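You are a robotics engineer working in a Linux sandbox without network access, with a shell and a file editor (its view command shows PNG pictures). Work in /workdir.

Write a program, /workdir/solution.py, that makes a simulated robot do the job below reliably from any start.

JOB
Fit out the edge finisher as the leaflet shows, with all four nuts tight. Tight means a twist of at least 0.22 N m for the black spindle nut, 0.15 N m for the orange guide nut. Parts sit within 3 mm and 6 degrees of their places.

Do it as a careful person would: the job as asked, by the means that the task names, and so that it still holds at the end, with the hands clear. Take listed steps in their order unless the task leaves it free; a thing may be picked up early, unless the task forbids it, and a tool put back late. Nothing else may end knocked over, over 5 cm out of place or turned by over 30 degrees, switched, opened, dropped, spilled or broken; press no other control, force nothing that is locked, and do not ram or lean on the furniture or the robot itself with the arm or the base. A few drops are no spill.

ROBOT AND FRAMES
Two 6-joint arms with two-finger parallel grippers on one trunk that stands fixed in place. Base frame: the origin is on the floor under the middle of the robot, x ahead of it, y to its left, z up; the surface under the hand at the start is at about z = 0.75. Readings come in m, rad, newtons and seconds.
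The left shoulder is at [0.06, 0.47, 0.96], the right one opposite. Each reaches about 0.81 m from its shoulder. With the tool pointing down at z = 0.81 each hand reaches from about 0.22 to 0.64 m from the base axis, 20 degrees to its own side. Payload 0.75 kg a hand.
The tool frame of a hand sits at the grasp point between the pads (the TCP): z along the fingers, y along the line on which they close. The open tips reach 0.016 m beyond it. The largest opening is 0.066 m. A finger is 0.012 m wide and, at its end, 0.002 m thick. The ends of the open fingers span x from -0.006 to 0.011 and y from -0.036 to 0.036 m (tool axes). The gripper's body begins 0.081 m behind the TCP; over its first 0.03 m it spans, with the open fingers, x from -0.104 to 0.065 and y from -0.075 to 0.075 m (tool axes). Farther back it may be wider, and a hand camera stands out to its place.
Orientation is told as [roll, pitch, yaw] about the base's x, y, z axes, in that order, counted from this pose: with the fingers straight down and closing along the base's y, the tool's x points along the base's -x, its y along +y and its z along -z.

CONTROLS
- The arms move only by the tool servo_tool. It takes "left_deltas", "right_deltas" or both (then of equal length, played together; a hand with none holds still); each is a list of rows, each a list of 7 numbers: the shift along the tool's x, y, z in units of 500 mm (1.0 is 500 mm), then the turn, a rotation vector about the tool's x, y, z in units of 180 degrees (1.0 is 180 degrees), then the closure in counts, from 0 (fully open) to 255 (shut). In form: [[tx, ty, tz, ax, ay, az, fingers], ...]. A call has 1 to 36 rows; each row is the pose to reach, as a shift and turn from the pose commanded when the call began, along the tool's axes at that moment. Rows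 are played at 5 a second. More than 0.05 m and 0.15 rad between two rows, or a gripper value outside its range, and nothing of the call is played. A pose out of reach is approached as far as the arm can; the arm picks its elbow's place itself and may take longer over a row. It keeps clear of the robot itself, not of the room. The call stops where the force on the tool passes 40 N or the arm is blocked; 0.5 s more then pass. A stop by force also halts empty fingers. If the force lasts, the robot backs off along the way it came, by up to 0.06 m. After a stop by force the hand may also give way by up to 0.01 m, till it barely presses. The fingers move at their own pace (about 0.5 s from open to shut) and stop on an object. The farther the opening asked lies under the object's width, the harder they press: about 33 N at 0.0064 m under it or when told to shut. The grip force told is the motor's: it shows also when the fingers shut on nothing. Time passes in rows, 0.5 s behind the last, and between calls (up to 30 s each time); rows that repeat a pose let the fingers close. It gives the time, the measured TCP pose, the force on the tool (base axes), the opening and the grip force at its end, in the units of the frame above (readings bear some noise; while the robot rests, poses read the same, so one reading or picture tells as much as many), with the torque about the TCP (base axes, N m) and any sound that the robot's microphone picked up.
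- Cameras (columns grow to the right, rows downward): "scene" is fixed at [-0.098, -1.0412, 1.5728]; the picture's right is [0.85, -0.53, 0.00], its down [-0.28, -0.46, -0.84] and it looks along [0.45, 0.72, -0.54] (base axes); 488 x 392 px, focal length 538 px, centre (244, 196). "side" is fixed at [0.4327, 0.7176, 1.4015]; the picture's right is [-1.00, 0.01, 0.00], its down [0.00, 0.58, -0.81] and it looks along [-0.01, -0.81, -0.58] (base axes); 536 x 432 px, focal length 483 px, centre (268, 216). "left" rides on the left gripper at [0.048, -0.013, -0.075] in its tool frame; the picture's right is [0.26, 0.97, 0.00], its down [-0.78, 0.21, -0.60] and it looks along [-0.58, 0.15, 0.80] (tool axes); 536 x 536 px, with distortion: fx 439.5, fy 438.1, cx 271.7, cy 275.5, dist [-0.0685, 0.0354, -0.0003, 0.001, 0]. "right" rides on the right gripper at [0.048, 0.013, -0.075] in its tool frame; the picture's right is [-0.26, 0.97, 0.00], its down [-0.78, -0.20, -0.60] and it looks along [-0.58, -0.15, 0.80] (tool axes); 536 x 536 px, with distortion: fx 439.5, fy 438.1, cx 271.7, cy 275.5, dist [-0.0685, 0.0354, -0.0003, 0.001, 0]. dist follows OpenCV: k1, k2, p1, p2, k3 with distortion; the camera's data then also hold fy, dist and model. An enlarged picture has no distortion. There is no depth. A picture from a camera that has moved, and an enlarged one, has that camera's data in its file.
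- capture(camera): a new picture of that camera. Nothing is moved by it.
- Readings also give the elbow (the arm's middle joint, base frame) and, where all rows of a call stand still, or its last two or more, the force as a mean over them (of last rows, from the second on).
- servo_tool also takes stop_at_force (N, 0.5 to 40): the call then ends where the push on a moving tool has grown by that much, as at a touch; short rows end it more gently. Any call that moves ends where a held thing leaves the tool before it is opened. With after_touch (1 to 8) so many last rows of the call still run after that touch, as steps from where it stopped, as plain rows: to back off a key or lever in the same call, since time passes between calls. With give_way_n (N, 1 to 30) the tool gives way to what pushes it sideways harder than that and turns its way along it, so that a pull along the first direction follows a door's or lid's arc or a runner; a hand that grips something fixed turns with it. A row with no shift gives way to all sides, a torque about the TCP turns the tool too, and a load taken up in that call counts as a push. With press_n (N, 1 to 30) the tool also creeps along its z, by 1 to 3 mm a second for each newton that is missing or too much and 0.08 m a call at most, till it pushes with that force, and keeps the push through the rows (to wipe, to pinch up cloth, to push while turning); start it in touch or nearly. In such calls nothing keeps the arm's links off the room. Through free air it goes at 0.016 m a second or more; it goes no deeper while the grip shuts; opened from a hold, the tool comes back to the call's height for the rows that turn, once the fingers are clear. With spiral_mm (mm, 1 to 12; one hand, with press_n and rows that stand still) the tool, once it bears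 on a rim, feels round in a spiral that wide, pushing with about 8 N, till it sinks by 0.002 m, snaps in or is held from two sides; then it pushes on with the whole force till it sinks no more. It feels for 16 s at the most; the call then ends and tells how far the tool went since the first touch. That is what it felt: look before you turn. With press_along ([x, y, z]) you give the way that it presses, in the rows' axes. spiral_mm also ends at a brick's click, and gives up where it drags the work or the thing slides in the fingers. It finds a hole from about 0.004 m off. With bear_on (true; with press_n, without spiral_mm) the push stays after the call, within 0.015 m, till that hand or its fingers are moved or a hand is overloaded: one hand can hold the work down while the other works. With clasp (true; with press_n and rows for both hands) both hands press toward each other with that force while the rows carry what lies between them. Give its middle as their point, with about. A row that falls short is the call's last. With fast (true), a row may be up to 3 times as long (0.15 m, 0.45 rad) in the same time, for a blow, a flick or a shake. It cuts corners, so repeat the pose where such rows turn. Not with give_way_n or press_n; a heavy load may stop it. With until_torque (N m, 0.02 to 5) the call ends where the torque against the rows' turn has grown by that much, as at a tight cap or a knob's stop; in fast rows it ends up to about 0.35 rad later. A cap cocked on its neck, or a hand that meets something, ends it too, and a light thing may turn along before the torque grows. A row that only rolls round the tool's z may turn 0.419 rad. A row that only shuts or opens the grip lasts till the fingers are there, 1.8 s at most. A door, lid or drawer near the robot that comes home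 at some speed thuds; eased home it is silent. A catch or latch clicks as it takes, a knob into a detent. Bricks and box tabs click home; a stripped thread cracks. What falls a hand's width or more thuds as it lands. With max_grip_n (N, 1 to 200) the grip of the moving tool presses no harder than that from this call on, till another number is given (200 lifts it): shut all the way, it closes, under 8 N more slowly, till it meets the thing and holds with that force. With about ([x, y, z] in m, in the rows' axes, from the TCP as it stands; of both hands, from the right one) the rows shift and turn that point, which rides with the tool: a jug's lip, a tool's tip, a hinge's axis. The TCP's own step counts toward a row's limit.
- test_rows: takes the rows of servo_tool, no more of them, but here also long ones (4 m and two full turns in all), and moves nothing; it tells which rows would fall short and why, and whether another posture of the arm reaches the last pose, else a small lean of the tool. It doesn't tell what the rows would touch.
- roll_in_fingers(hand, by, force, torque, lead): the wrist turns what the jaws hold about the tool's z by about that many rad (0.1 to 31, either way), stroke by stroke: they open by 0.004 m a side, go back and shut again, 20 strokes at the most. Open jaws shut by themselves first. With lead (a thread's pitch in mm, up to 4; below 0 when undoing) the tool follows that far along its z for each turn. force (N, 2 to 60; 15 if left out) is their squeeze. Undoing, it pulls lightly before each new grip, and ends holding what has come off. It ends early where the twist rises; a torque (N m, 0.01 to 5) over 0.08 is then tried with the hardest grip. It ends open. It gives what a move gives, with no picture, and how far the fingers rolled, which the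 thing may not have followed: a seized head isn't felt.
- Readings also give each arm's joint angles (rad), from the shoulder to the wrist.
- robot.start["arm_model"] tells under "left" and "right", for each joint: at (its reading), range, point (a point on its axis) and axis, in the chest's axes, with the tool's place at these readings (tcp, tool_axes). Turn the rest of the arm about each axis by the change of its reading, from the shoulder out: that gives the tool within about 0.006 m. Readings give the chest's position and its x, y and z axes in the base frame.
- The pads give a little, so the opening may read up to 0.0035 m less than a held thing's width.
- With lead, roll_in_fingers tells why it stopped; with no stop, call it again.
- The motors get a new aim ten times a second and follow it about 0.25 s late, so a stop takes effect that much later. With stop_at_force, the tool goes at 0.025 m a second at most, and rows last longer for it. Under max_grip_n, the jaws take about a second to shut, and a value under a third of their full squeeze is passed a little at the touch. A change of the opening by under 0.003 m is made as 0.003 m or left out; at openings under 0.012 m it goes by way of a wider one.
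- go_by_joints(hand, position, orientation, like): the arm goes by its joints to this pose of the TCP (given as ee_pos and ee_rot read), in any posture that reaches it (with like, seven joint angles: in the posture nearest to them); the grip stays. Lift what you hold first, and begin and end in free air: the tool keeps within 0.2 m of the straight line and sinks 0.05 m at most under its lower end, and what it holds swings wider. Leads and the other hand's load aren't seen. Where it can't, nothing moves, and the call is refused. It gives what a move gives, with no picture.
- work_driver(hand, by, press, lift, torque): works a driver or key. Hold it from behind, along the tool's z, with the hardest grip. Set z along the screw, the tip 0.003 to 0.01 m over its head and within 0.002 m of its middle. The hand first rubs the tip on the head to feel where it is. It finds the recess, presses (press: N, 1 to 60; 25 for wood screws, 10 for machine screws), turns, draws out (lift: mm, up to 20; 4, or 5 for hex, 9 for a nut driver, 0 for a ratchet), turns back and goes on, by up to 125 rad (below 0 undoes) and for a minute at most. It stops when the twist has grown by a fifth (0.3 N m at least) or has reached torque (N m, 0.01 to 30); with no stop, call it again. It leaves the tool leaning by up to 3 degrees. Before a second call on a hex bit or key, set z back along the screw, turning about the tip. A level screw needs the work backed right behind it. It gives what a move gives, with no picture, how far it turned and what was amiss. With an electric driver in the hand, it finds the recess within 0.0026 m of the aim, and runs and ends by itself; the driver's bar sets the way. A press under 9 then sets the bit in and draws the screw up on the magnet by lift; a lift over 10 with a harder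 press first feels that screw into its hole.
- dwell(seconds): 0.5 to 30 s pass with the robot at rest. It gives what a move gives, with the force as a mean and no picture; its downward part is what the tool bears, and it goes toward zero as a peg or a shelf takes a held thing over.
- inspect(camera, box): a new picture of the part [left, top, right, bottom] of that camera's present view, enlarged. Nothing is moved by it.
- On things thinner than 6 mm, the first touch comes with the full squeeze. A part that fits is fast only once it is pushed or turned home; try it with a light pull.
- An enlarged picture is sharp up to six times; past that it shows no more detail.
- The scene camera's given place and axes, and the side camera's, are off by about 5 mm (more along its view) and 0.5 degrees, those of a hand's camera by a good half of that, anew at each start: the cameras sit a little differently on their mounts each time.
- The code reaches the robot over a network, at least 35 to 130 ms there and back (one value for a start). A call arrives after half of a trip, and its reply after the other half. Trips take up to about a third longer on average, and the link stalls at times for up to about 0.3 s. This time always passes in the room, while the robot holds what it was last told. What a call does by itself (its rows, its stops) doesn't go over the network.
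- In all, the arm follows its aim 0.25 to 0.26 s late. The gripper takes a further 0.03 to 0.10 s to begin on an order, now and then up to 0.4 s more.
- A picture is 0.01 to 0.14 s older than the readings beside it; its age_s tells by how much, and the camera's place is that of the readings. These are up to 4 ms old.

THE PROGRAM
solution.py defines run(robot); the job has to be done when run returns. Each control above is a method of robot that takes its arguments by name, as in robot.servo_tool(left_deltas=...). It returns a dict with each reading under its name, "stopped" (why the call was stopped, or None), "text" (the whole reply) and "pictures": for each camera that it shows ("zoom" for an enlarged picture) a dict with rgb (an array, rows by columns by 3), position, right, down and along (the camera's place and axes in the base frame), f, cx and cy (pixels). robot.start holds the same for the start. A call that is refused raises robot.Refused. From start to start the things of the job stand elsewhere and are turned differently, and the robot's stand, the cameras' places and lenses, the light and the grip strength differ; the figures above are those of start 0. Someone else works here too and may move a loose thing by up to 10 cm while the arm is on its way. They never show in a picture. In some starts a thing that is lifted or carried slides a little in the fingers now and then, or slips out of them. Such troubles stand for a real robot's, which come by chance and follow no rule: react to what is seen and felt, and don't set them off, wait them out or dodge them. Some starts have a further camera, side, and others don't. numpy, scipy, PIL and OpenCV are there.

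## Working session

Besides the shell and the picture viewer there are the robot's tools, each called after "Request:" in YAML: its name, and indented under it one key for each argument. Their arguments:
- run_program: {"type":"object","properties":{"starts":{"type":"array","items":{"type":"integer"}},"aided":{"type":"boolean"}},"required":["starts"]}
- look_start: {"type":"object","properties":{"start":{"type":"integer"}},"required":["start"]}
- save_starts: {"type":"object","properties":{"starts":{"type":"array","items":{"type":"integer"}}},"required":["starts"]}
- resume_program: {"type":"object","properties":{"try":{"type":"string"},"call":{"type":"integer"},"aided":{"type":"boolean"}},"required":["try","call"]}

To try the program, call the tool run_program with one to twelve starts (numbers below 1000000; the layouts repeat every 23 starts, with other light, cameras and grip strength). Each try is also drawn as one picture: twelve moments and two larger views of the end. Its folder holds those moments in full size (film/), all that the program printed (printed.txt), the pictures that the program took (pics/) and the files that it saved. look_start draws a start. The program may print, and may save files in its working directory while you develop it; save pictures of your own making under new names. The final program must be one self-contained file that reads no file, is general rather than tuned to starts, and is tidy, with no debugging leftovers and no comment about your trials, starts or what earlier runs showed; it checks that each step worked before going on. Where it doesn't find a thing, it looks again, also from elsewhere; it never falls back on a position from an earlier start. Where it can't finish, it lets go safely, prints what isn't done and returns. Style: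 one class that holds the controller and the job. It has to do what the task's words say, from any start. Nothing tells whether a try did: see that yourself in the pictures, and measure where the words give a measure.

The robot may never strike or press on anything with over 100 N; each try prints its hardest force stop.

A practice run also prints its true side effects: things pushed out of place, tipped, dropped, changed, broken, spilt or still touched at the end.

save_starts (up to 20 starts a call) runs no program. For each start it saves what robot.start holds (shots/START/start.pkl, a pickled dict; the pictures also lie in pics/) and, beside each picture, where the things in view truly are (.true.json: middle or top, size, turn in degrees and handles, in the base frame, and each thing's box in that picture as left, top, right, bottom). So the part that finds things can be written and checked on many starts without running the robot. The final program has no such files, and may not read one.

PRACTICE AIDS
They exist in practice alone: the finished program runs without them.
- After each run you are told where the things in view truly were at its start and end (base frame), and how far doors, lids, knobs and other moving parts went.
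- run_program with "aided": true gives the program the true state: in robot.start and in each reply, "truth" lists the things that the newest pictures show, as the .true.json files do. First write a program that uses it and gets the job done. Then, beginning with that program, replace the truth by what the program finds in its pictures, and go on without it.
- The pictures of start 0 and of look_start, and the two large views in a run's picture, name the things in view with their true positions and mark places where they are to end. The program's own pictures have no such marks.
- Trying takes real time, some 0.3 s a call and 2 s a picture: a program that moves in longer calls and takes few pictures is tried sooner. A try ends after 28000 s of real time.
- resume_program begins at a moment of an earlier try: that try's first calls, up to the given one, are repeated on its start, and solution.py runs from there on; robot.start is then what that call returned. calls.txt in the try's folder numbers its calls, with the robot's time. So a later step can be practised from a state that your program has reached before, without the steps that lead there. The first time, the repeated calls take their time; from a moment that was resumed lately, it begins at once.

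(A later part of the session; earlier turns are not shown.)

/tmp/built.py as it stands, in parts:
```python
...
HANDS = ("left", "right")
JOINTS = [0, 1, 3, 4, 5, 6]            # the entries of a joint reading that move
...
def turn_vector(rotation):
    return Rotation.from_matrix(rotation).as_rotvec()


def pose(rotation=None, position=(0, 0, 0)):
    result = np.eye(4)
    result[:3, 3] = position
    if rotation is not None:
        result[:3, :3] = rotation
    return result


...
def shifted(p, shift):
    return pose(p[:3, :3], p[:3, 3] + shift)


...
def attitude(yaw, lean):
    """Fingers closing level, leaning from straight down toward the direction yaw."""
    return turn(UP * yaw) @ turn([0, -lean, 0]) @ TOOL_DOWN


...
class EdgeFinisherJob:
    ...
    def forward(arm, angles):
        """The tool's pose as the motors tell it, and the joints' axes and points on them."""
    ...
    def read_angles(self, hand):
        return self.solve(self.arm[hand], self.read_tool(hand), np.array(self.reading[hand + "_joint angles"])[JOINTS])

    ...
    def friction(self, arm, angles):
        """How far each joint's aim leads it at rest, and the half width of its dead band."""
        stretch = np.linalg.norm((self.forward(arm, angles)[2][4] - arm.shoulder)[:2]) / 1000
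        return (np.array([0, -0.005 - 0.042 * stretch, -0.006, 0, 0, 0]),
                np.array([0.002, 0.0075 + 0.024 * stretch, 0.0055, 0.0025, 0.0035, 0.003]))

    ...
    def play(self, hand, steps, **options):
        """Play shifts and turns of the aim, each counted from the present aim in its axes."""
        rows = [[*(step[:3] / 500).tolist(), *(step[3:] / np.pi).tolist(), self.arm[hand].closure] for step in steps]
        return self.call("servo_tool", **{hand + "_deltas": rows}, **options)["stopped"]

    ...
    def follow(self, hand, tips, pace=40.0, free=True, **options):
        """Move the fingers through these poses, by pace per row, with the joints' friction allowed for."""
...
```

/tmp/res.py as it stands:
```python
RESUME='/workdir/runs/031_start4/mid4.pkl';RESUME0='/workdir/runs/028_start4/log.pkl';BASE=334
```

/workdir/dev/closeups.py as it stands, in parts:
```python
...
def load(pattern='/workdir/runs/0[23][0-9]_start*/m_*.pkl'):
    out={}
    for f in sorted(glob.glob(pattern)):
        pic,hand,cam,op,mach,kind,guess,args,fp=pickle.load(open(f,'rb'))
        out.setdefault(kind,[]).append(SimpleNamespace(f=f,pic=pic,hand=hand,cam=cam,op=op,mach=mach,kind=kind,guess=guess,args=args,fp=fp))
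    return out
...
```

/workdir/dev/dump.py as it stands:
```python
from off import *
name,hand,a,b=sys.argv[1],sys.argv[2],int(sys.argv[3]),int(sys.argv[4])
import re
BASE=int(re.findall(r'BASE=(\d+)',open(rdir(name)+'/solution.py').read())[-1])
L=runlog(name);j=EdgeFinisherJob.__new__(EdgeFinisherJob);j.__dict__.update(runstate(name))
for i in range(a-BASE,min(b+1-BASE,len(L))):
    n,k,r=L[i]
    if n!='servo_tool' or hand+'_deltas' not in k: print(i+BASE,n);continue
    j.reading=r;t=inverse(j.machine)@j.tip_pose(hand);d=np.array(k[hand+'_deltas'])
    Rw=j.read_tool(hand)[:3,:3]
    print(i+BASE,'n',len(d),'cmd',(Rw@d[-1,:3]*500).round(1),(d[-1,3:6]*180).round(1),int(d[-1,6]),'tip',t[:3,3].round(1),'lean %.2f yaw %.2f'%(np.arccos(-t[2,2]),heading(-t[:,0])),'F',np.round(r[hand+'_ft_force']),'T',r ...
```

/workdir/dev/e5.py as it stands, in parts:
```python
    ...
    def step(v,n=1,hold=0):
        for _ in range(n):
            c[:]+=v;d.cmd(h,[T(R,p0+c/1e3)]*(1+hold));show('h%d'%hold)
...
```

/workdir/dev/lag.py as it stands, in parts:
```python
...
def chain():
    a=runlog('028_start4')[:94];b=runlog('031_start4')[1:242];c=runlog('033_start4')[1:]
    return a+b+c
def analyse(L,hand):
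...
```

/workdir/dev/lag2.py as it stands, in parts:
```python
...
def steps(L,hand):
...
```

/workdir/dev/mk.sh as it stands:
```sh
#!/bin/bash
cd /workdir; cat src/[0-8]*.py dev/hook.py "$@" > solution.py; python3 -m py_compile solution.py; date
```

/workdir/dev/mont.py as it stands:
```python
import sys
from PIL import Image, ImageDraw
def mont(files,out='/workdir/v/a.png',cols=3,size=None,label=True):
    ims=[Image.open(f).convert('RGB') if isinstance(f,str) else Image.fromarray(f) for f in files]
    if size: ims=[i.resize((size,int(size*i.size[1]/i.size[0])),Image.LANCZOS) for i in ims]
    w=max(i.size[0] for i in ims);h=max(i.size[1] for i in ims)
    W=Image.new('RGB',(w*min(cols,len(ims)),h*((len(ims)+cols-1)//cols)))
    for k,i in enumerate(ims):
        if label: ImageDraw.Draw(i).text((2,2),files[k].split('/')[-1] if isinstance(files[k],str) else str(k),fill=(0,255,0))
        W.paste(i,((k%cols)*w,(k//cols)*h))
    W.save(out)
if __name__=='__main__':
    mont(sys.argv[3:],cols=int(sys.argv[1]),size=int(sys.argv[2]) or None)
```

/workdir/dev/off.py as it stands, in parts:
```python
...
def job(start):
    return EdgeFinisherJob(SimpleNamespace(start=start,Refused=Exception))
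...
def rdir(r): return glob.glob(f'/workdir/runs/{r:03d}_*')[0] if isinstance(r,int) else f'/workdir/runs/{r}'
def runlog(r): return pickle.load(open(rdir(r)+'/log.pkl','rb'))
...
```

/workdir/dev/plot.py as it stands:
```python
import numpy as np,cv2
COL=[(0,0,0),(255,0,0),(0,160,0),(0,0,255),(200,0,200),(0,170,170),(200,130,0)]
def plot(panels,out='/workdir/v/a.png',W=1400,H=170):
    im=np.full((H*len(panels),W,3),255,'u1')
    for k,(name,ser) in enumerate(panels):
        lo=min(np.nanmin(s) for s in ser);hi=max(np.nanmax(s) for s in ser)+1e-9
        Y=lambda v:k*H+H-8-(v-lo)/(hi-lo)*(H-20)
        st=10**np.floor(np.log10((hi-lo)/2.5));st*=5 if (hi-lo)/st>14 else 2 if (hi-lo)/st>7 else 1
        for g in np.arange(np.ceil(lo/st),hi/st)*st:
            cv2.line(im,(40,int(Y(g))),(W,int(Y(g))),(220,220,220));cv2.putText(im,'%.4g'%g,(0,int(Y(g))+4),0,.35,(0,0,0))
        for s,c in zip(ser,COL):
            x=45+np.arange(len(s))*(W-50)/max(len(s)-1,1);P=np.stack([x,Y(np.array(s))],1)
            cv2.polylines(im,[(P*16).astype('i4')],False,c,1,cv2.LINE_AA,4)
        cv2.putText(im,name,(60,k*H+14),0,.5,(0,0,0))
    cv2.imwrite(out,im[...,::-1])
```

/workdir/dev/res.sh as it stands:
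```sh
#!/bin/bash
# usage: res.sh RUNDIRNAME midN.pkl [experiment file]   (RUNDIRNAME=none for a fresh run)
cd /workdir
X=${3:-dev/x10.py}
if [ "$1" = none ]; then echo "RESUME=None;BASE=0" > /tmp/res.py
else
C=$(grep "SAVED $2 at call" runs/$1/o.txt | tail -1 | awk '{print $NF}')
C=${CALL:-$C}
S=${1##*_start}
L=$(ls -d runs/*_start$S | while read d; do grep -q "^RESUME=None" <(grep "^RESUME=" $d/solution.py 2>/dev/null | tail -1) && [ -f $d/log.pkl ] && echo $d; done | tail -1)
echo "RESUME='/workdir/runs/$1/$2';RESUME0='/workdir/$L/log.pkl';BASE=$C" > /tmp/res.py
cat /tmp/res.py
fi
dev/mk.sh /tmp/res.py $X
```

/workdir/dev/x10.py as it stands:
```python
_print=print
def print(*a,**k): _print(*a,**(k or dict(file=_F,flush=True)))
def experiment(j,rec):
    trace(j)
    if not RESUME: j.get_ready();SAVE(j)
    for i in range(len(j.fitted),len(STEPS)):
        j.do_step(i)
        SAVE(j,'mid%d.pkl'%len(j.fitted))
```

View /workdir/v/a.png

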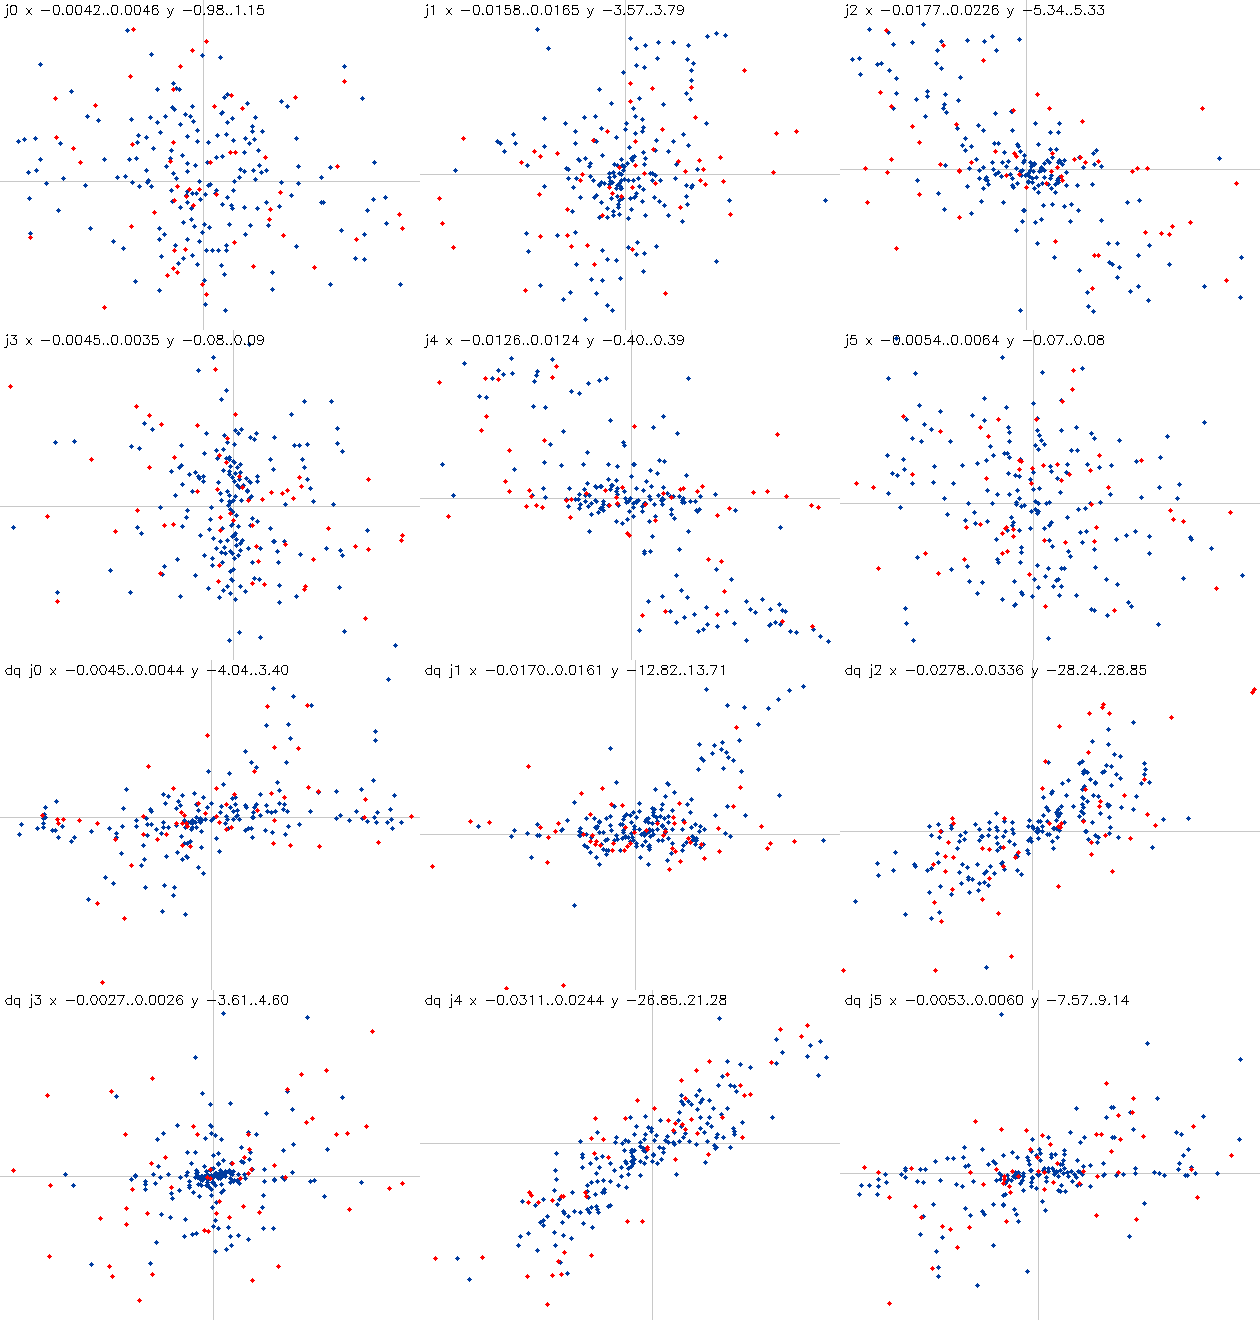

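```bash
cd /workdir/dev && cat > lag3.py <<'EOF'
from lag2 import *
np.set_printoptions(precision=1)
L=chain()
for h in HANDS:
    S=steps(L,h)
    for s in S:
        if not s.step.any(): print(h[0],s.i,'q2 %.2f'%s.q1[2],'dq',1000*(s.q1-s.q0),'g',s.g)
S=steps(L,'right')
for s in S:
    if 474<=s.i<=487 or 577<=s.i<=604: print(s.i,s.n,'step',s.step[:3],'da',1000*s.da,'dq',1000*(s.q1-s.q0),'Fr %.0f Tp %.2f'%(s.F1@[.93,.37,0],s.T1@[-.37,.93,0]))
EOF
python3 lag3.py | cut -c1-170
```

```text
l 108 q2 1.78 dq [-0.2 -0.2  0.3 -0.  -0.2 -0.2] g 32.7
l 135 q2 0.78 dq [ 0.1  0.7 -0.1 -0.  -0.6  0.1] g 0.0
l 208 q2 2.25 dq [ 2.8  0.3 -4.   5.8  5.9 -0.5] g 32.8
l 231 q2 1.00 dq [ 0.3  1.4  0.3  1.   0.4 -0.1] g 0.0
l 349 q2 1.42 dq [-0.9  1.6 -3.3 -0.8  3.8 -1.5] g 33.1
l 365 q2 0.97 dq [-0.1  0.3 -0.6  0.   0.3 -0.1] g 0.2
r 168 q2 0.78 dq [-0.1 -0.  -1.3 -0.   1.3  0. ] g 33.3
r 188 q2 0.94 dq [-0.4  0.9  0.2  1.5  0.3 -0.8] g 0.1
r 291 q2 2.16 dq [ 3.4  0.5 -3.2 -8.7  2.   8.5] g 32.5
r 330 q2 1.13 dq [-0.  -0.1  5.6  2.  -0.5  0.8] g 0.1
r 383 q2 1.08 dq [-1.6  0.1 -0.5  4.3 -5.  -3.5] g 33.3
r 411 q2 1.03 dq [-0.2  1.6 -0.6 -1.9  1.  -0.3] g 0.2
r 431 q2 1.92 dq [ 0.8  0.3 -2.6  0.3  1.8  2.1] g 33.2
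r 464 q2 1.00 dq [-2.  -0.3  1.9  4.1 -1.6 -5.6] g 0.0
r 607 q2 0.62 dq [ -0.6   5.3 -12.8   0.2   6.5  -0.7] g 31.7
r 608 q2 0.63 dq [-0.2 -1.4  3.9  0.2 -2.5 -0.3] g 0.0
474 2 step [5.7 1.7 7.8] da [  4.3   9.2  12.6  -3.5 -19.   -0.7] dq [  2.4  12.2  12.2  -8.5 -15.6   5.2] Fr -16 Tp -0.17
475 2 step [-3.2  1.2 -2.5] da [  1.4   8.8 -30.5  -0.9  21.7   1.7] dq [  0.7  10.1 -28.3  -2.9  18.4   2.3] Fr -16 Tp -0.14
476 2 step [-1.9  1.1 -2.1] da [  1.5   3.2 -16.   -0.9  12.7   1.8] dq [-0.1 -1.3 -6.8  0.4 10.1 -0.2] Fr -16 Tp -0.14
477 2 step [1.2 0.7 0.6] da [ 1.5 -4.6 13.1 -0.9 -8.4  1.9] dq [ 1.9  3.9 -8.1 -1.1  4.3  2.3] Fr 2 Tp 0.19
478 2 step [ 0.   0.2 -0.5] da [ 0.4 -3.   4.5 -0.2 -1.5  0.5] dq [ -0.3  -1.1  21.4   1.2 -13.4  -0.5] Fr 7 Tp 0.17
479 2 step [-1.6 -0.7 -1.1] da [ -1.5   4.6 -14.8   0.9  10.2  -1.9] dq [ 1.4 -0.4  0.1 -2.6  4.5  3.1] Fr -12 Tp -0.15
480 2 step [-0.6 -1.3  1.2] da [ -2.2   9.1 -15.6   1.4   6.4  -2.8] dq [ -0.6   4.5 -28.3   1.7  12.7  -3.2] Fr -16 Tp -0.17
481 2 step [-0.2 -0.3 -0.9] da [-0.6 -3.9  4.7  0.4 -0.8 -0.8] dq [ 0.1 -0.7  1.7 -0.  -1.   0.1] Fr -3 Tp 0.03
482 2 step [-0.2 -0.5 -0.9] da [-0.8 -3.7  4.5  0.5 -0.8 -1. ] dq [-0.2 -0.   0.7  0.1 -0.7 -0.2] Fr -0 Tp -0.07
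483 2 step [-1.3 -0.2 -3. ] da [-0.7 -7.6  4.3  0.4  3.2 -0.8] dq [-0.7 -0.3  1.  -0.9  3.5 -0.8] Fr 1 Tp -0.17
484 4 step [-7.   0.8 -4.6] da [ -2.  -29.6  47.6   8.6 -57.2  -7.6] dq [ -3.6  -5.1  39.1  20.2 -53.3 -23.2] Fr 14 Tp 0.19
485 2 step [ 0.6 -1.6 -1.5] da [ -2.7 -12.7  22.5   1.9  -9.8  -3.6] dq [-2.3  1.1 23.3  1.3 -8.3 -2. ] Fr 19 Tp 0.17
486 2 step [4.7 2.2 7.8] da [  4.7  13.8   2.7  -2.8 -16.6   5.7] dq [  0.   -0.7   1.6   0.2 -10.    1. ] Fr 4 Tp 0.18
487 2 step [2.5 0.3 4.2] da [ 1.1  7.3  1.7 -0.6 -9.   1.2] dq [  0.2  -1.6   8.8  -0.3 -19.2  -0.6] Fr 12 Tp 0.19
577 3 step [-11.9   2.5 -13.5] da [  1.  -39.8  33.3   2.5 -32.5   6.1] dq [ -0.   -8.1  39.7  -6.2 -49.9  16.3] Fr 16 Tp 0.19
578 4 step [-15.3   3.7 -19.4] da [  1.  -32.2  -9.9   7.1  17.1 -10.2] dq [  3.1 -36.    7.8   2.6   8.8  -3.7] Fr 17 Tp -0.15
579 2 step [ 0.  -2.1  1.2] da [-3.5  4.3 -4.6  2.2  0.3 -4.4] dq [-0.   1.2 -3.2  4.3  6.1 -7.8] Fr 6 Tp 0.01
580 2 step [ 1.3 -1.4  3.4] da [-2.   8.6 -4.6  1.3 -3.9 -2.6] dq [-2.7  2.7 -7.1  1.6  4.4 -3.4] Fr -5 Tp 0.06
581 2 step [-0.1  2.2  0.3] da [ 3.6  3.5 -6.9 -2.3  3.4  4.6] dq [ 0.5 -1.6 -9.6 -2.3 -2.8  2.8] Fr -9 Tp -0.20
582 2 step [1.1 0.1 0. ] da [ 0.5 -7.  15.9 -0.3 -8.9  0.6] dq [-0.3  0.3 -1.5  1.5  1.   0.6] Fr -1 Tp -0.00
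583 2 step [ 0.1  0.1 -1.4] da [ 0.1 -7.6 11.4 -0.1 -3.8  0.1] dq [  0.8  -2.7  25.2  -1.6 -13.4   2.3] Fr 17 Tp 0.18
584 2 step [-0.7 -0.9 -0.1] da [-1.6  3.4 -8.1  1.   4.7 -2. ] dq [ 0.   1.1 -3.5 -0.   2.5  0. ] Fr -4 Tp -0.14
585 2 step [-0.6  0.1 -0.2] da [ 0.1  2.7 -6.9 -0.1  4.3  0.2] dq [ 0.   0.3 -3.6 -0.   3.3  0. ] Fr -6 Tp -0.16
586 3 step [17.3 -2.7 24. ] da [ -1.3  51.  -10.5   2.1 -15.4  -1.5] dq [ -0.2  18.1  -8.3  11.3 -20.   -5.5] Fr -15 Tp -0.17
587 2 step [-3.1 -1.4 -4.9] da [-3.1 -8.2 -2.7  1.9 11.  -3.8] dq [-0.1  0.7 -5.3 -1.  11.9  0.3] Fr -14 Tp -0.18
588 2 step [-1.6 -1.3 -2.1] da [-2.5 -2.  -4.4  1.6  6.5 -3.1] dq [-4.4 -1.5  2.7  3.1  1.8 -5.7] Fr -13 Tp -0.15
589 2 step [ 0.5  2.1 -0.1] da [ 3.6 -2.1  4.2 -2.3 -2.2  4.5] dq [  0.    2.8 -11.2  -0.3   7.4   0.2] Fr -3 Tp 0.08
590 2 step [1.2 0.7 0.9] da [ 1.4 -1.9  8.3 -0.9 -6.4  1.7] dq [-0.7 -0.8  2.   2.9 -2.4 -2.5] Fr -8 Tp 0.03
591 2 step [-2.5  1.2 -3.3] da [  1.5  -0.7 -12.7  -1.1  13.4   2.2] dq [-0.1 -1.1 -5.2 -0.4  8.3  1.3] Fr -11 Tp -0.14
592 2 step [-1.7  1.3 -2.8] da [ 1.7 -2.9 -5.5 -1.2  8.3  2.4] dq [  0.5   4.4 -16.7  -1.4  14.2   3.4] Fr -12 Tp -0.16
593 2 step [-3.4  1.3 -5.1] da [  1.3  -3.4 -14.   -1.   17.4   2. ] dq [ 3.  -0.6 -8.2 -3.6 13.9  5.3] Fr -11 Tp -0.13
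594 2 step [ 0.7 -1.7  0.4] da [-2.7 -4.5 11.8  1.7 -7.3 -3.4] dq [-0.2  0.1 -0.8  1.2  0.8 -2.7] Fr -1 Tp 0.01
595 2 step [-2.7 -0.2 -3.7] da [ -1.   -0.8 -13.5   0.5  14.3  -1. ] dq [-0.4  0.7 -2.1  1.2  8.4 -0.6] Fr -4 Tp -0.17
596 2 step [ 3.1 -0.8  3.9] da [ -0.7  -0.9  18.6   0.6 -17.7  -1.2] dq [ 0.1 -1.5  3.4 -1.1 -8.9  0.2] Fr 6 Tp 0.17
597 2 step [-2.4 -0.1 -3.2] da [ -0.7  -0.4 -12.6   0.3  13.   -0.6] dq [-0.1 -0.8  1.7  0.4  1.1 -0.2] Fr -4 Tp -0.19
598 2 step [ 2.3 -0.7  2.5] da [ -0.6  -3.5  18.2   0.5 -14.7  -1. ] dq [-0.2 -0.9 10.6  0.2 -9.7 -0.4] Fr 10 Tp 0.18
599 2 step [ 2.6 -0.7  3.8] da [ -0.5   2.4  10.9   0.5 -13.3  -0.9] dq [-0.2 -0.1  5.1  0.8 -9.  -2.9] Fr 6 Tp 0.18
600 2 step [ 1.9 -0.5  2.6] da [-0.5  1.   8.6  0.4 -9.6 -0.8] dq [-0.8  0.4  8.6  0.6 -9.1 -1.1] Fr 9 Tp 0.21
601 2 step [ 2.8 -0.3  4.1] da [  0.2   3.9   9.1   0.  -13.   -0. ] dq [ -0.1  -2.5  16.2  -1.1 -18.6   0.9] Fr 9 Tp 0.17
602 2 step [4.1 1.8 5.1] da [  3.9   3.3  14.9  -2.3 -18.2   4.7] dq [ -0.7   1.7   7.3   2.4 -10.2  -1.4] Fr 7 Tp 0.19
603 2 step [ 3.6 -0.2  5.2] da [  0.5   6.1   9.3  -0.1 -15.4   0.3] dq [  0.6  -2.3  24.   -1.6 -27.7   1.7] Fr 7 Tp 0.17
604 2 step [ 2.8 -0.2  3.5] da [  0.3   2.   11.1  -0.  -13.1   0.2] dq [ 0.4  1.1  6.   0.2 -9.1 -1. ] Fr 5 Tp 0.16
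```

```bash
cd /workdir && cat > dev/x12.py <<'EOF'
def experiment(j,rec):
    h='right';arm=j.arm[h];out={}
    sh=arm.shoulder
    def stair(tag,vec,n):
        rows=[]
        for k in range(n):
            R=j.forward(arm,j.read_angles(h)+arm.lag)[0][:3,:3] if k==0 else R
            j.play(h,[np.r_[R.T@vec[:3],R.T@vec[3:]]]*2)
            rows.append(np.r_[j.read_angles(h),j.reading[h+'_ft_force'],j.reading[h+'_torque']])
        out[tag]=np.array(rows)
    for tag,x in (('far',575),('near',420)):
        tip=pose(attitude(0,0),(sh[0]+x,sh[1]+0,880))
        j.follow(h,[shifted(tip,(-30,0,30))]);j.follow(h,[tip],10)
        stair(tag+' x',np.r_[-.2,0,0,0,0,0],45)
        stair(tag+' y',np.r_[0,.2,0,0,0,0],35)
        stair(tag+' z',np.r_[0,0,.2,0,0,0],35)
        stair(tag+' p',np.r_[0,0,0,0,-.001,0],40)
    pickle.dump(out,open('stair.pkl','wb'))
EOF
dev/res.sh none x dev/x12.py
```

```text
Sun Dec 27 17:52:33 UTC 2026
```

Request:
run_program:
  starts: [4]
  aided: true

```text
start 4: the program ran to its end; ended at 312 s after 314 calls; force stops 0; side effects: none; picture: runs/034_start4/film.png
truly, at the start (base frame, m): steel collar middle [0.292, 0.232, 0.754], turned 123.0 degrees; sanding drum middle [0.537, 0.274, 0.771], turned -158.0 degrees; steel collar middle [0.222, 0.315, 0.754], turned -121.0 degrees; steel collar middle [0.339, -0.15, 0.754], turned -97.0 degrees; grooved burnisher middle [0.336, 0.019, 0.766], turned 171.0 degrees; brass spacer middle [0.415, -0.317, 0.756], turned -12.0 degrees; felt buff middle [0.698, -0.209, 0.759], turned -83.0 degrees; steel collar middle [0.494, -0.183, 0.754], turned -91.0 degrees; strap guide middle [0.256, -0.13, 0.756], turned 92.0 degrees; beeswax stick middle [0.617, -0.217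, 0.777], turned -55.0 degrees; little gum jar middle [0.344, 0.161, 0.77], turned 165.0 degrees; black spindle nut middle [0.327, 0.358, 0.758], turned 0.0 degrees; orange guide nut middle [0.355, 0.227, 0.758], turned -11.0 degrees; black spindle nut middle [0.336, -0.271, 0.758], turned 46.0 degrees; orange guide nut middle [0.309, -0.072, 0.758], turned 13.0 degrees; leaflet middle [0.736, 0.085, 0.883], turned -89.0 degrees
truly, at the end (base frame, m): steel collar middle [0.292, 0.232, 0.754], turned 123.0 degrees; sanding drum middle [0.537, 0.274, 0.771], turned -158.0 degrees; steel collar middle [0.222, 0.315, 0.754], turned -121.0 degrees; steel collar middle [0.339, -0.15, 0.754], turned -97.0 degrees; grooved burnisher middle [0.336, 0.019, 0.766], turned 171.0 degrees; brass spacer middle [0.415, -0.317, 0.756], turned -12.0 degrees; felt buff middle [0.698, -0.209, 0.759], turned -83.0 degrees; steel collar middle [0.494, -0.183, 0.754], turned -91.0 degrees; strap guide middle [0.256, -0.13, 0.756], turned 92.0 degrees; beeswax stick middle [0.617, -0.217, 0.777], turned -55.0 degrees; little gum jar middle [0.344, 0.161, 0.77], turned 165.0 degrees; black spindle nut middle [0.327, 0.358, 0.758], turned 0.0 degrees; orange guide nut middle [0.355, 0.227, 0.758], turned -11.0 degrees; black spindle nut middle [0.336, -0.271, 0.758], turned 46.0 degrees; orange guide nut middle [0.309, -0.072, 0.758], turned 13.0 degrees; scrap tray middle [0.395, -0.433, 0.763], turned -90.0 degrees
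```

```bash
cd /workdir/dev && cat > st.py <<'EOF'
from off import *
from plot import plot
o=pickle.load(open(rdir(34)+'/stair.pkl','rb'))
P=[]
for k,v in o.items():
    q=1000*(v[:,:6]-v[0,:6]);P.append((k+' q2=%.2f (black j0, red j1, green j2, blue j3, magenta j4, cyan j5)'%v[0,2],list(q.T)))
plot(P,H=190)
EOF
python3 st.py
```

```text
(no output)
```

View /workdir/v/a.png

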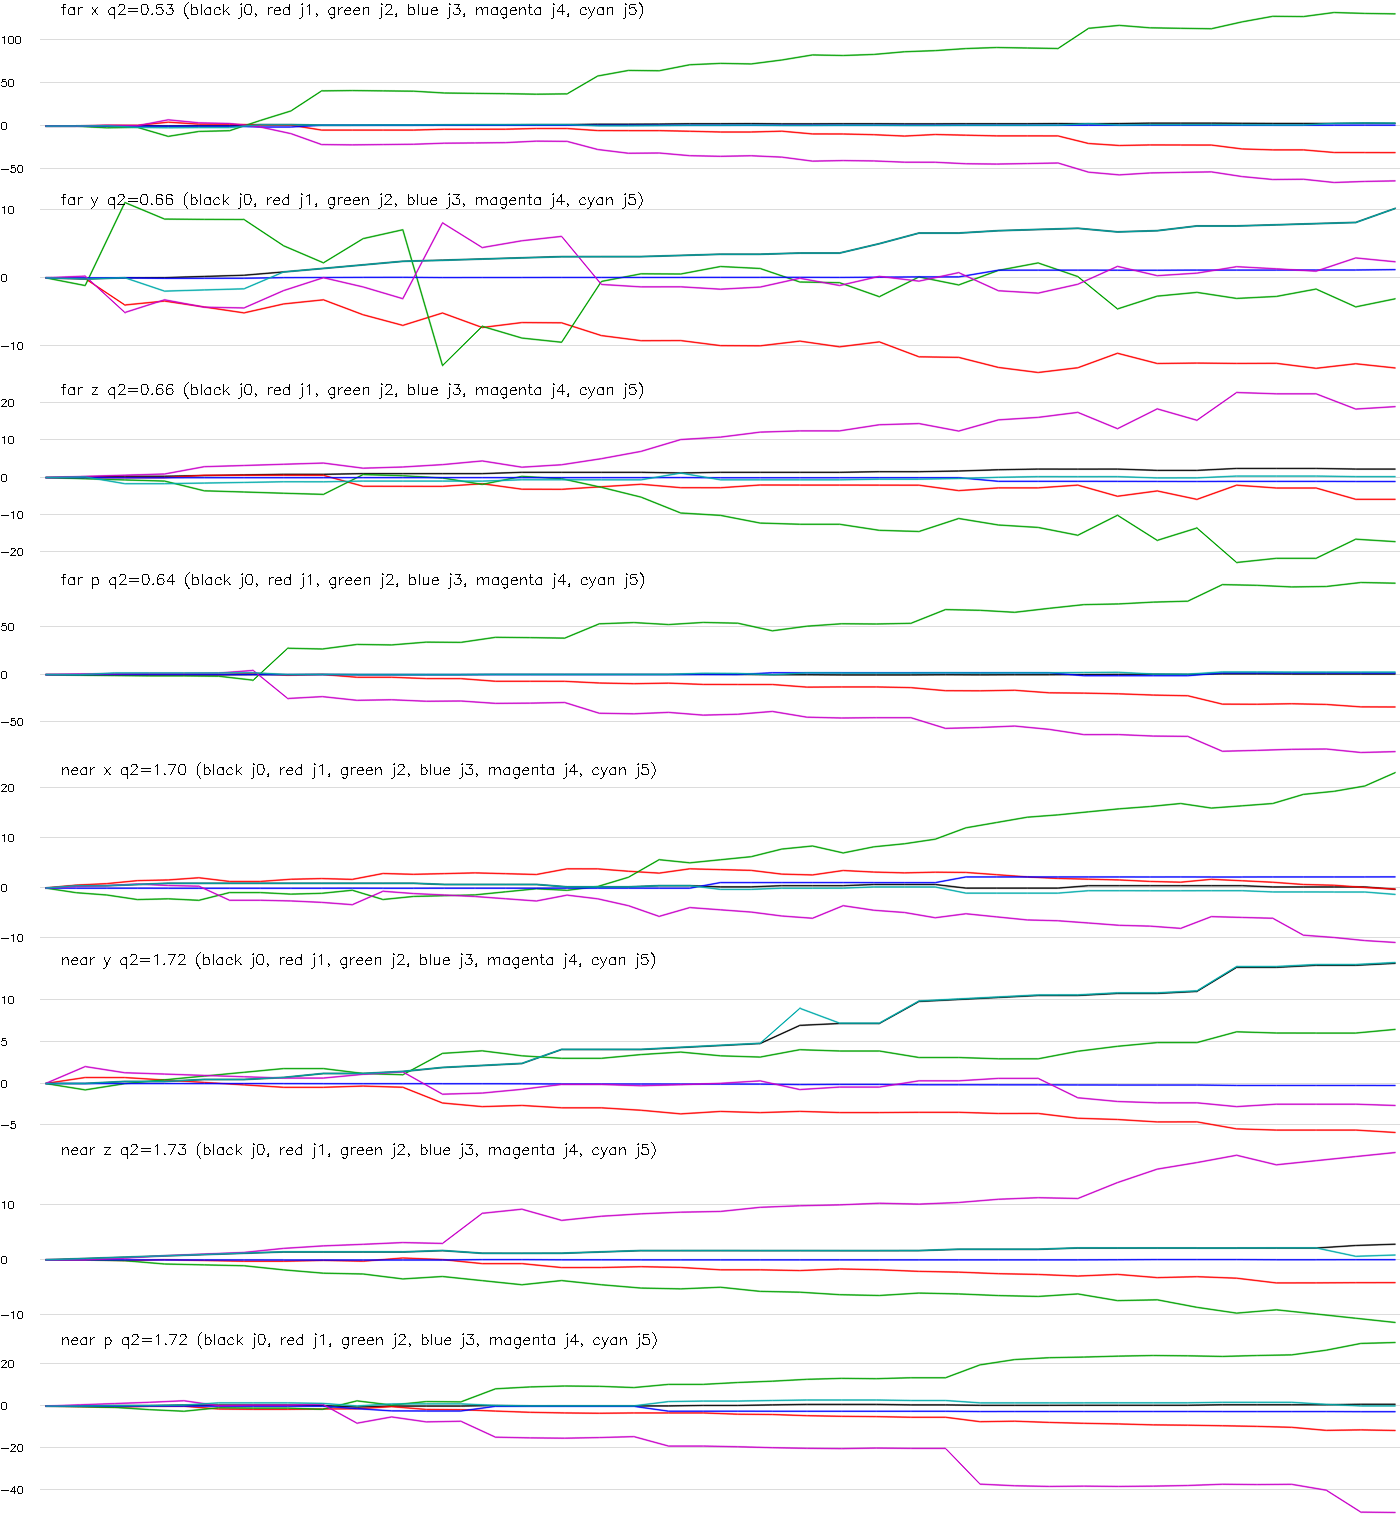

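```bash
cd /workdir && cat > dev/x12.py <<'EOF'
def experiment(j,rec):
    h='right';arm=j.arm[h];out={}
    sh=arm.shoulder
    def series(tag,make,n):
        rows=[]
        for k in range(n):
            j.play(h,make(1 if k%2 else -1))
            rows.append(np.r_[j.read_angles(h),j.reading[h+'_ft_force'],j.reading[h+'_torque']])
        out[tag]=np.array(rows)
    tip=pose(attitude(0,0),(sh[0]+590,sh[1]+0,780+60))
    tip=pose(attitude(0,0),(sh[0]+585,sh[1]+0,860))
    j.follow(h,[shifted(tip,(-30,0,30))]);j.follow(h,[tip],10)
    y=lambda v:np.r_[0,v,0,0,0,0.]
    series('1 row .2',lambda s:[y(.2*s)],40)
    series('2 rows .2',lambda s:[y(.2*s)]*2,40)
    series('6 rows .2',lambda s:[y(.2*s)]*6,40)
    series('1 row .002',lambda s:[y(.002*s)],30)
    series('1 row .04',lambda s:[y(.04*s)],30)
    series('ramp 20x.01',lambda s:[y(.01*s*k) for k in range(1,21)],30)
    series('out and back',lambda s:[y(.5*s),y(0)],30)
    series('1 row 3',lambda s:[y(3*s)],30)
    pickle.dump(out,open('stair.pkl','wb'))
EOF
dev/res.sh none x dev/x12.py; sed -i 's/rdir(34)/rdir(int(sys.argv[1]))/' dev/st.py
```

```text
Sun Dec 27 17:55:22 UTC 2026
```

Request:
run_program:
  starts: [4]
  aided: true

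```text
start 4: the program ran to its end; ended at 385 s after 272 calls; force stops 0; side effects: none; picture: runs/035_start4/film.png
truly, at the start (base frame, m): steel collar middle [0.292, 0.232, 0.754], turned 123.0 degrees; sanding drum middle [0.537, 0.274, 0.771], turned -158.0 degrees; steel collar middle [0.222, 0.315, 0.754], turned -121.0 degrees; steel collar middle [0.339, -0.15, 0.754], turned -97.0 degrees; grooved burnisher middle [0.336, 0.019, 0.766], turned 171.0 degrees; brass spacer middle [0.415, -0.317, 0.756], turned -12.0 degrees; felt buff middle [0.698, -0.209, 0.759], turned -83.0 degrees; steel collar middle [0.494, -0.183, 0.754], turned -91.0 degrees; strap guide middle [0.256, -0.13, 0.756], turned 92.0 degrees; beeswax stick middle [0.617, -0.217, 0.777], turned -55.0 degrees; little gum jar middle [0.344, 0.161, 0.77], turned 165.0 degrees; black spindle nut middle [0.327, 0.358, 0.758], turned 0.0 degrees; orange guide nut middle [0.355, 0.227, 0.758], turned -11.0 degrees; black spindle nut middle [0.336, -0.271, 0.758], turned 46.0 degrees; orange guide nut middle [0.309, -0.072, 0.758], turned 13.0 degrees; leaflet middle [0.736, 0.085, 0.883], turned -89.0 degrees
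truly, at the end (base frame, m): steel collar middle [0.292, 0.232, 0.754], turned 123.0 degrees; sanding drum middle [0.537, 0.274, 0.771], turned -158.0 degrees; steel collar middle [0.222, 0.315, 0.754], turned -121.0 degrees; steel collar middle [0.339, -0.15, 0.754], turned -97.0 degrees; grooved burnisher middle [0.336, 0.019, 0.766], turned 171.0 degrees; brass spacer middle [0.415, -0.317, 0.756], turned -12.0 degrees; felt buff middle [0.698, -0.209, 0.759], turned -83.0 degrees; steel collar middle [0.494, -0.183, 0.754], turned -91.0 degrees; strap guide middle [0.256, -0.13, 0.756], turned 92.0 degrees; beeswax stick middle [0.617, -0.217, 0.777], turned -55.0 degrees; little gum jar middle [0.344, 0.161, 0.77], turned 165.0 degrees; black spindle nut middle [0.327, 0.358, 0.758], turned 0.0 degrees; orange guide nut middle [0.355, 0.227, 0.758], turned -11.0 degrees; black spindle nut middle [0.336, -0.271, 0.758], turned 46.0 degrees; orange guide nut middle [0.309, -0.072, 0.758], turned 13.0 degrees; handle collar middle [0.6, -0.53, 0.754], turned -90.0 degrees
```

```bash
cd /workdir/dev && python3 st.py 35
```

```text
(no output)
```

View /workdir/v/a.png

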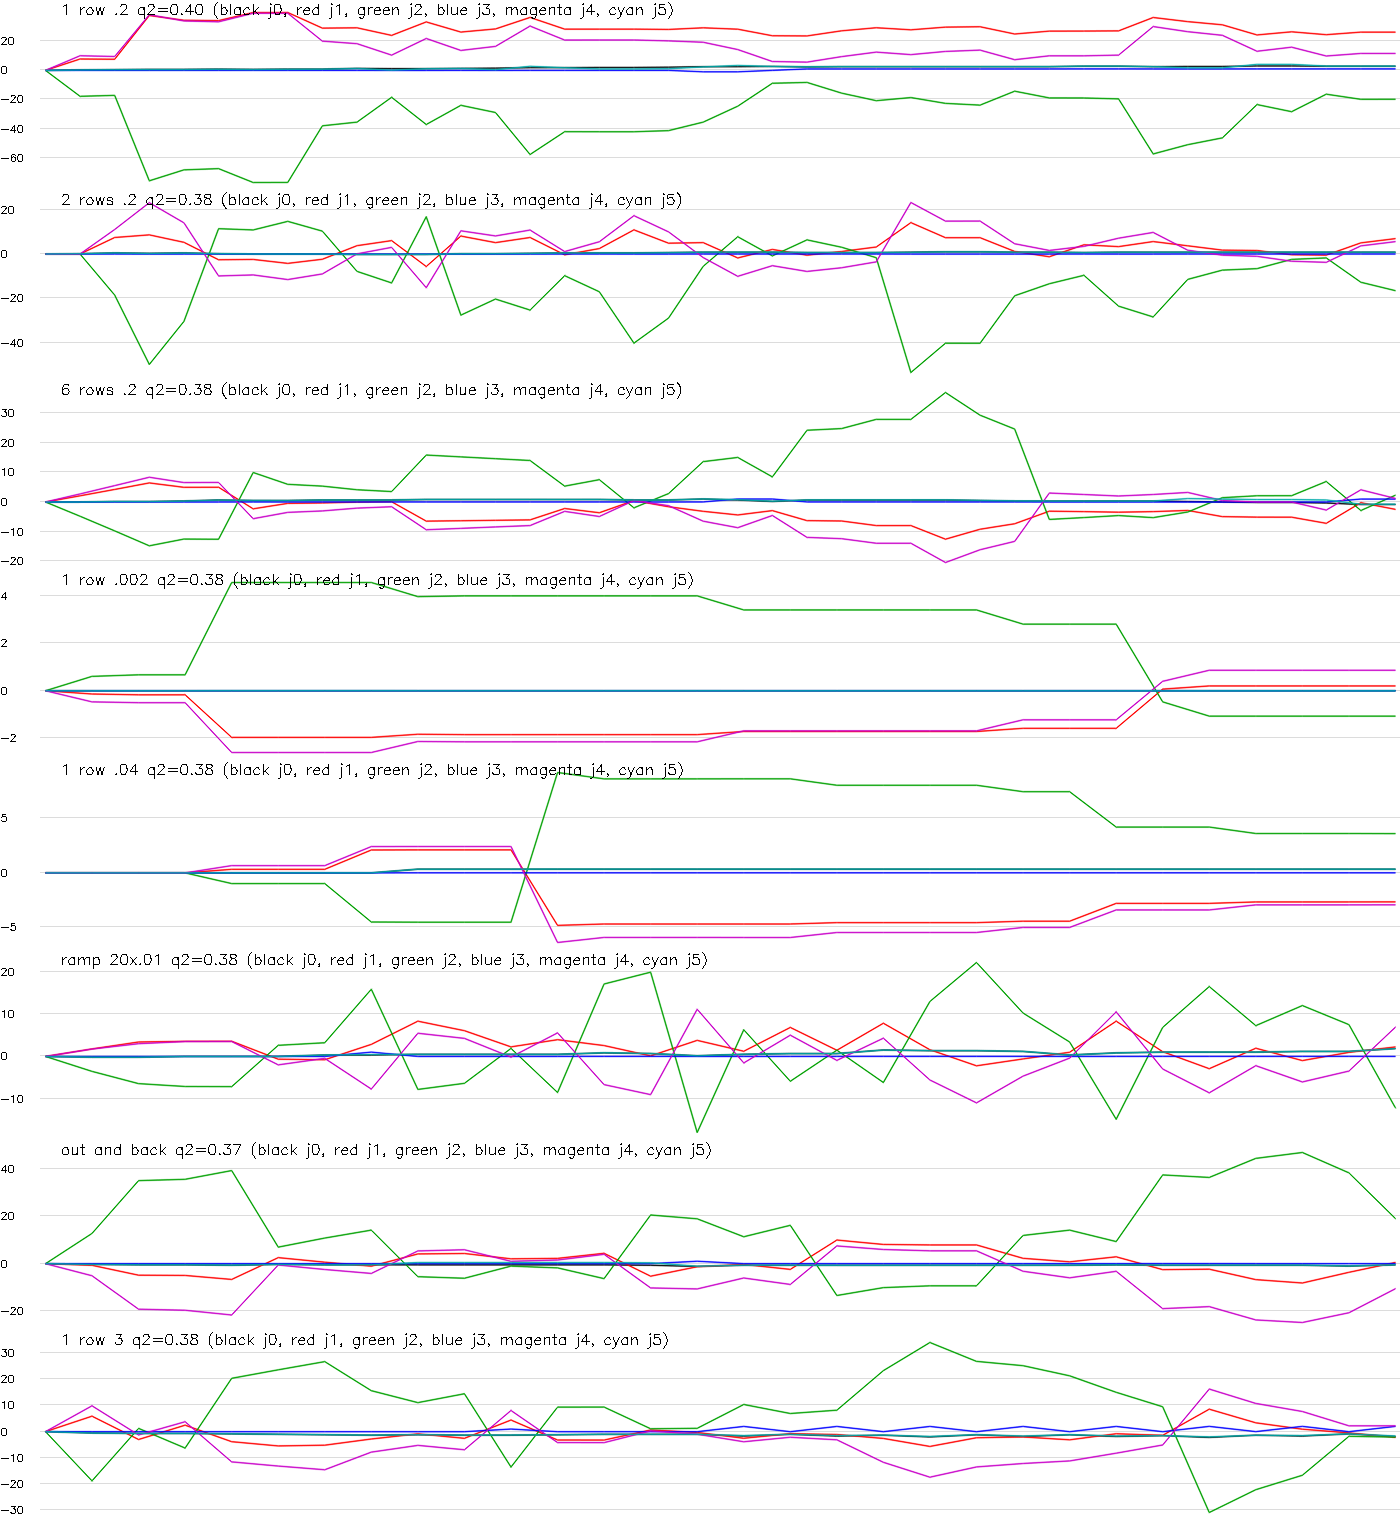

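```bash
cd /workdir/dev && cat > st2.py <<'EOF'
from off import *
from plot import plot
L=runlog(35);j=job(L[0][2]);h='right'
R=[r for n,k,r in L[3:123]]
q=np.array([np.array(r[h+'_joint angles'])[JOINTS] for r in R]);q=1000*(q-q.mean(0))
p=np.array([r[h+'_ee_pos'] for r in R])*1000;p-=p.mean(0)
o=np.array([r[h+'_ee_rot'] for r in R])*1000;o-=o.mean(0)
F=np.array([r[h+'_ft_force'] for r in R]);T=np.array([r[h+'_torque'] for r in R])
plot([('q',list(q.T)),('p',list(p.T)),('o',list(o.T)),('F',list(F.T)),('T',list(T.T))],H=220)
EOF
python3 st2.py; python3 dump.py 033_start4 right 573 578;python3 dump.py 033_start4 right 519 523
```

```text
573 n 17 cmd [214.8 -30.2  -8.1] [ 14.8 -26.8  64.5] 0 tip [ 241.2 -225.8  140.9] lean 0.50 yaw 0.35 F [-8. -4.  0.] T [-0.05, 0.19, 0.01] w 65.8 q [0.38 0.99 0.39 0.01 1.28 0.1 ] 
574 n 12 cmd [   3.3    1.4 -185.1] [0.6 1.7 0.4] 0 tip [ 249.8 -221.4  -44.8] lean 0.46 yaw 0.35 F [-14.  -5.   3.] T [-0.07, 0.18, 0.0] w 65.8 q [0.38 1.2  0.58 0.   0.92 0.11] 
575 dwell
576 inspect
577 n 3 cmd [ 4.   2.7 17.5] [-0.4 -2.2  0.4] 0 tip [ 251.3 -221.7  -49.7] lean 0.48 yaw 0.34 F [15.  5. -1.] T [0.03, 0.22, 0.06] w 65.8 q [ 0.38  1.19  0.61 -0.    0.87  0.13] 
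578 n 4 cmd [ 3.7  3.4 24.5] [-0.5 -1.4 -0.4] 0 tip [ 253.5 -218.   -28.8] lean 0.50 yaw 0.35 F [16.  6. -3.] T [0.03, -0.15, 0.04] w 65.8 q [ 0.39  1.16  0.62 -0.    0.88  0.13] 
519 n 16 cmd [213.1 -28.3 -11. ] [ 14.8 -26.4  64.6] 0 tip [ 235.9 -225.5  138.4] lean 0.50 yaw 0.34 F [-10.  -5.  -1.] T [-0.01, 0.19, 0.01] w 65.8 q [0.38 0.93 0.5  0.01 1.23 0.11] 
520 n 12 cmd [  22.8    7.2 -156.4] [ 0.3 -0.7  0.4] 0 tip [ 259.2 -216.2  -19.8] lean 0.51 yaw 0.35 F [-14.  -6.   2.] T [-0.06, -0.02, -0.01] w 65.8 q [ 0.39  1.18  0.55 -0.    0.92  0.12] 
521 dwell
522 inspect
523 n 2 cmd [-1.6 -2.8  2.6] [-0.2 -0.3 -0. ] 0 tip [ 252.3 -219.1  -37.6] lean 0.48 yaw 0.35 F [14.  7. -2.] T [-0.11, 0.14, -0.01] w 65.8 q [0.38 1.18 0.6  0.   0.89 0.12] 
```

View /workdir/v/a.png

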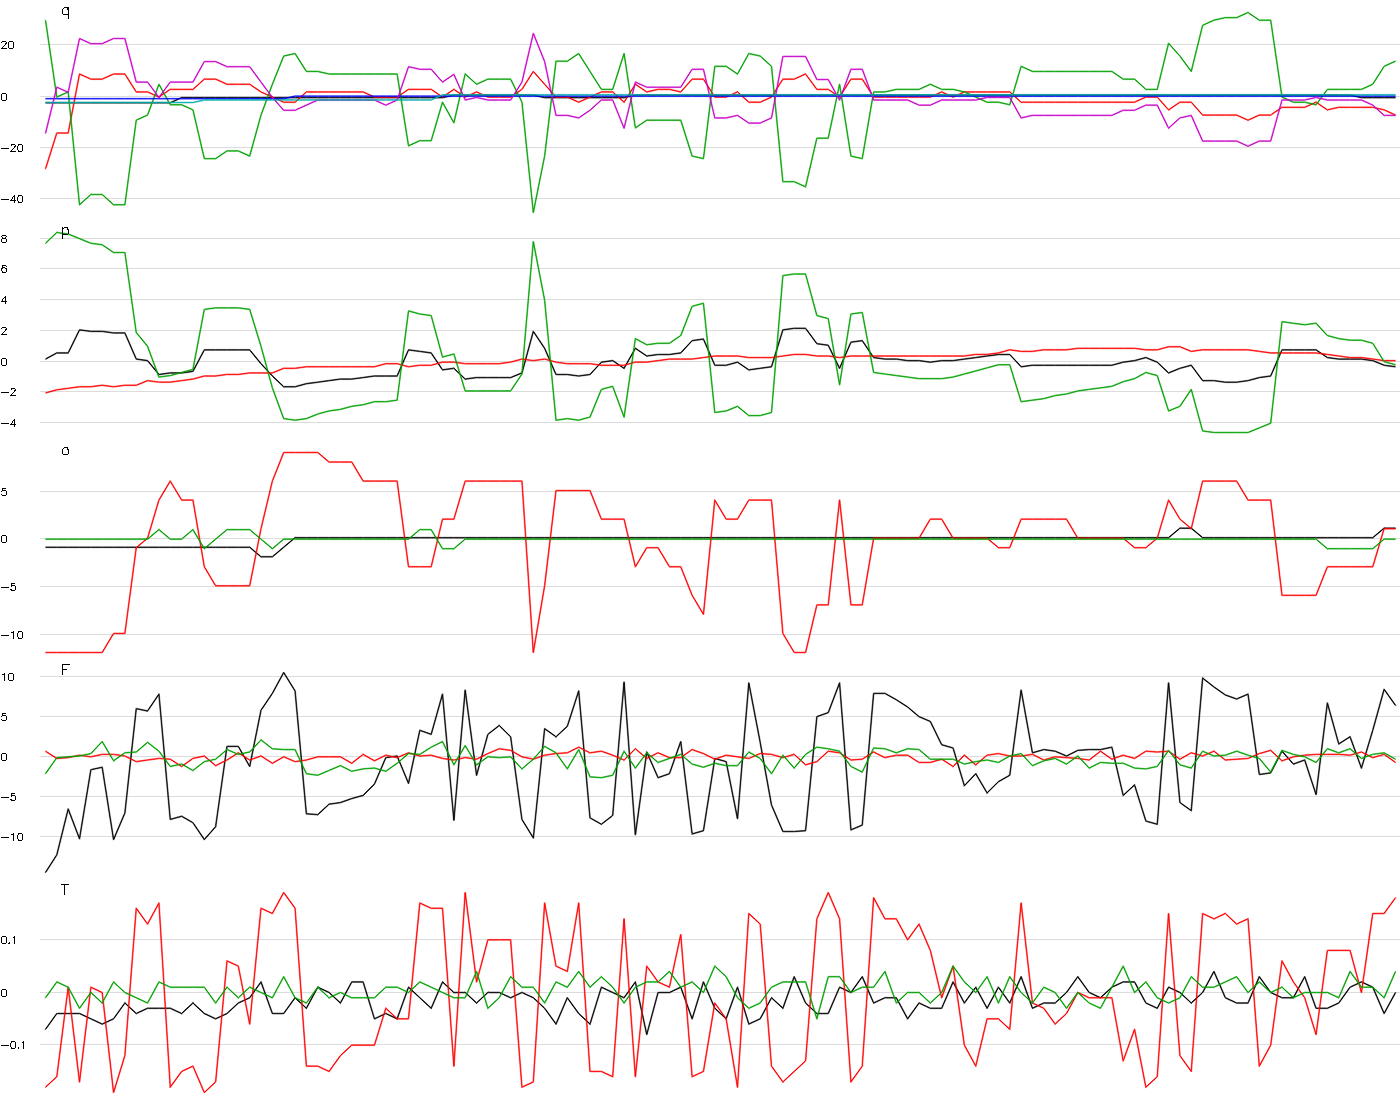

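```bash
cd /workdir/dev && cat > lag4.py <<'EOF'
from lag import *
from plot import plot
L=chain();P=[]
for h in HANDS:
    j=job(L[0][2]);arm=j.arm[h]
    i,q,aim,tau,n,g,rot=analyse(L,h)
    d=[]
    for a,b in zip(aim,q):
        A=j.forward(arm,a)[0];B=j.forward(arm,b+j.friction(arm,b)[0])[0]
        d.append(np.r_[A[:3,3]-B[:3,3],1000*turn_vector(A[:3,:3]@B[:3,:3].T)])
    d=np.array(d)
    P+=[(h+' pos',list(d[:,:3].T)),(h+' rot',list(d[:,3:].T)),(h+' q2, rows/10',[q[:,2],n/10])]
plot(P,H=230)
EOF
python3 lag4.py
```

```text
(no output)
```

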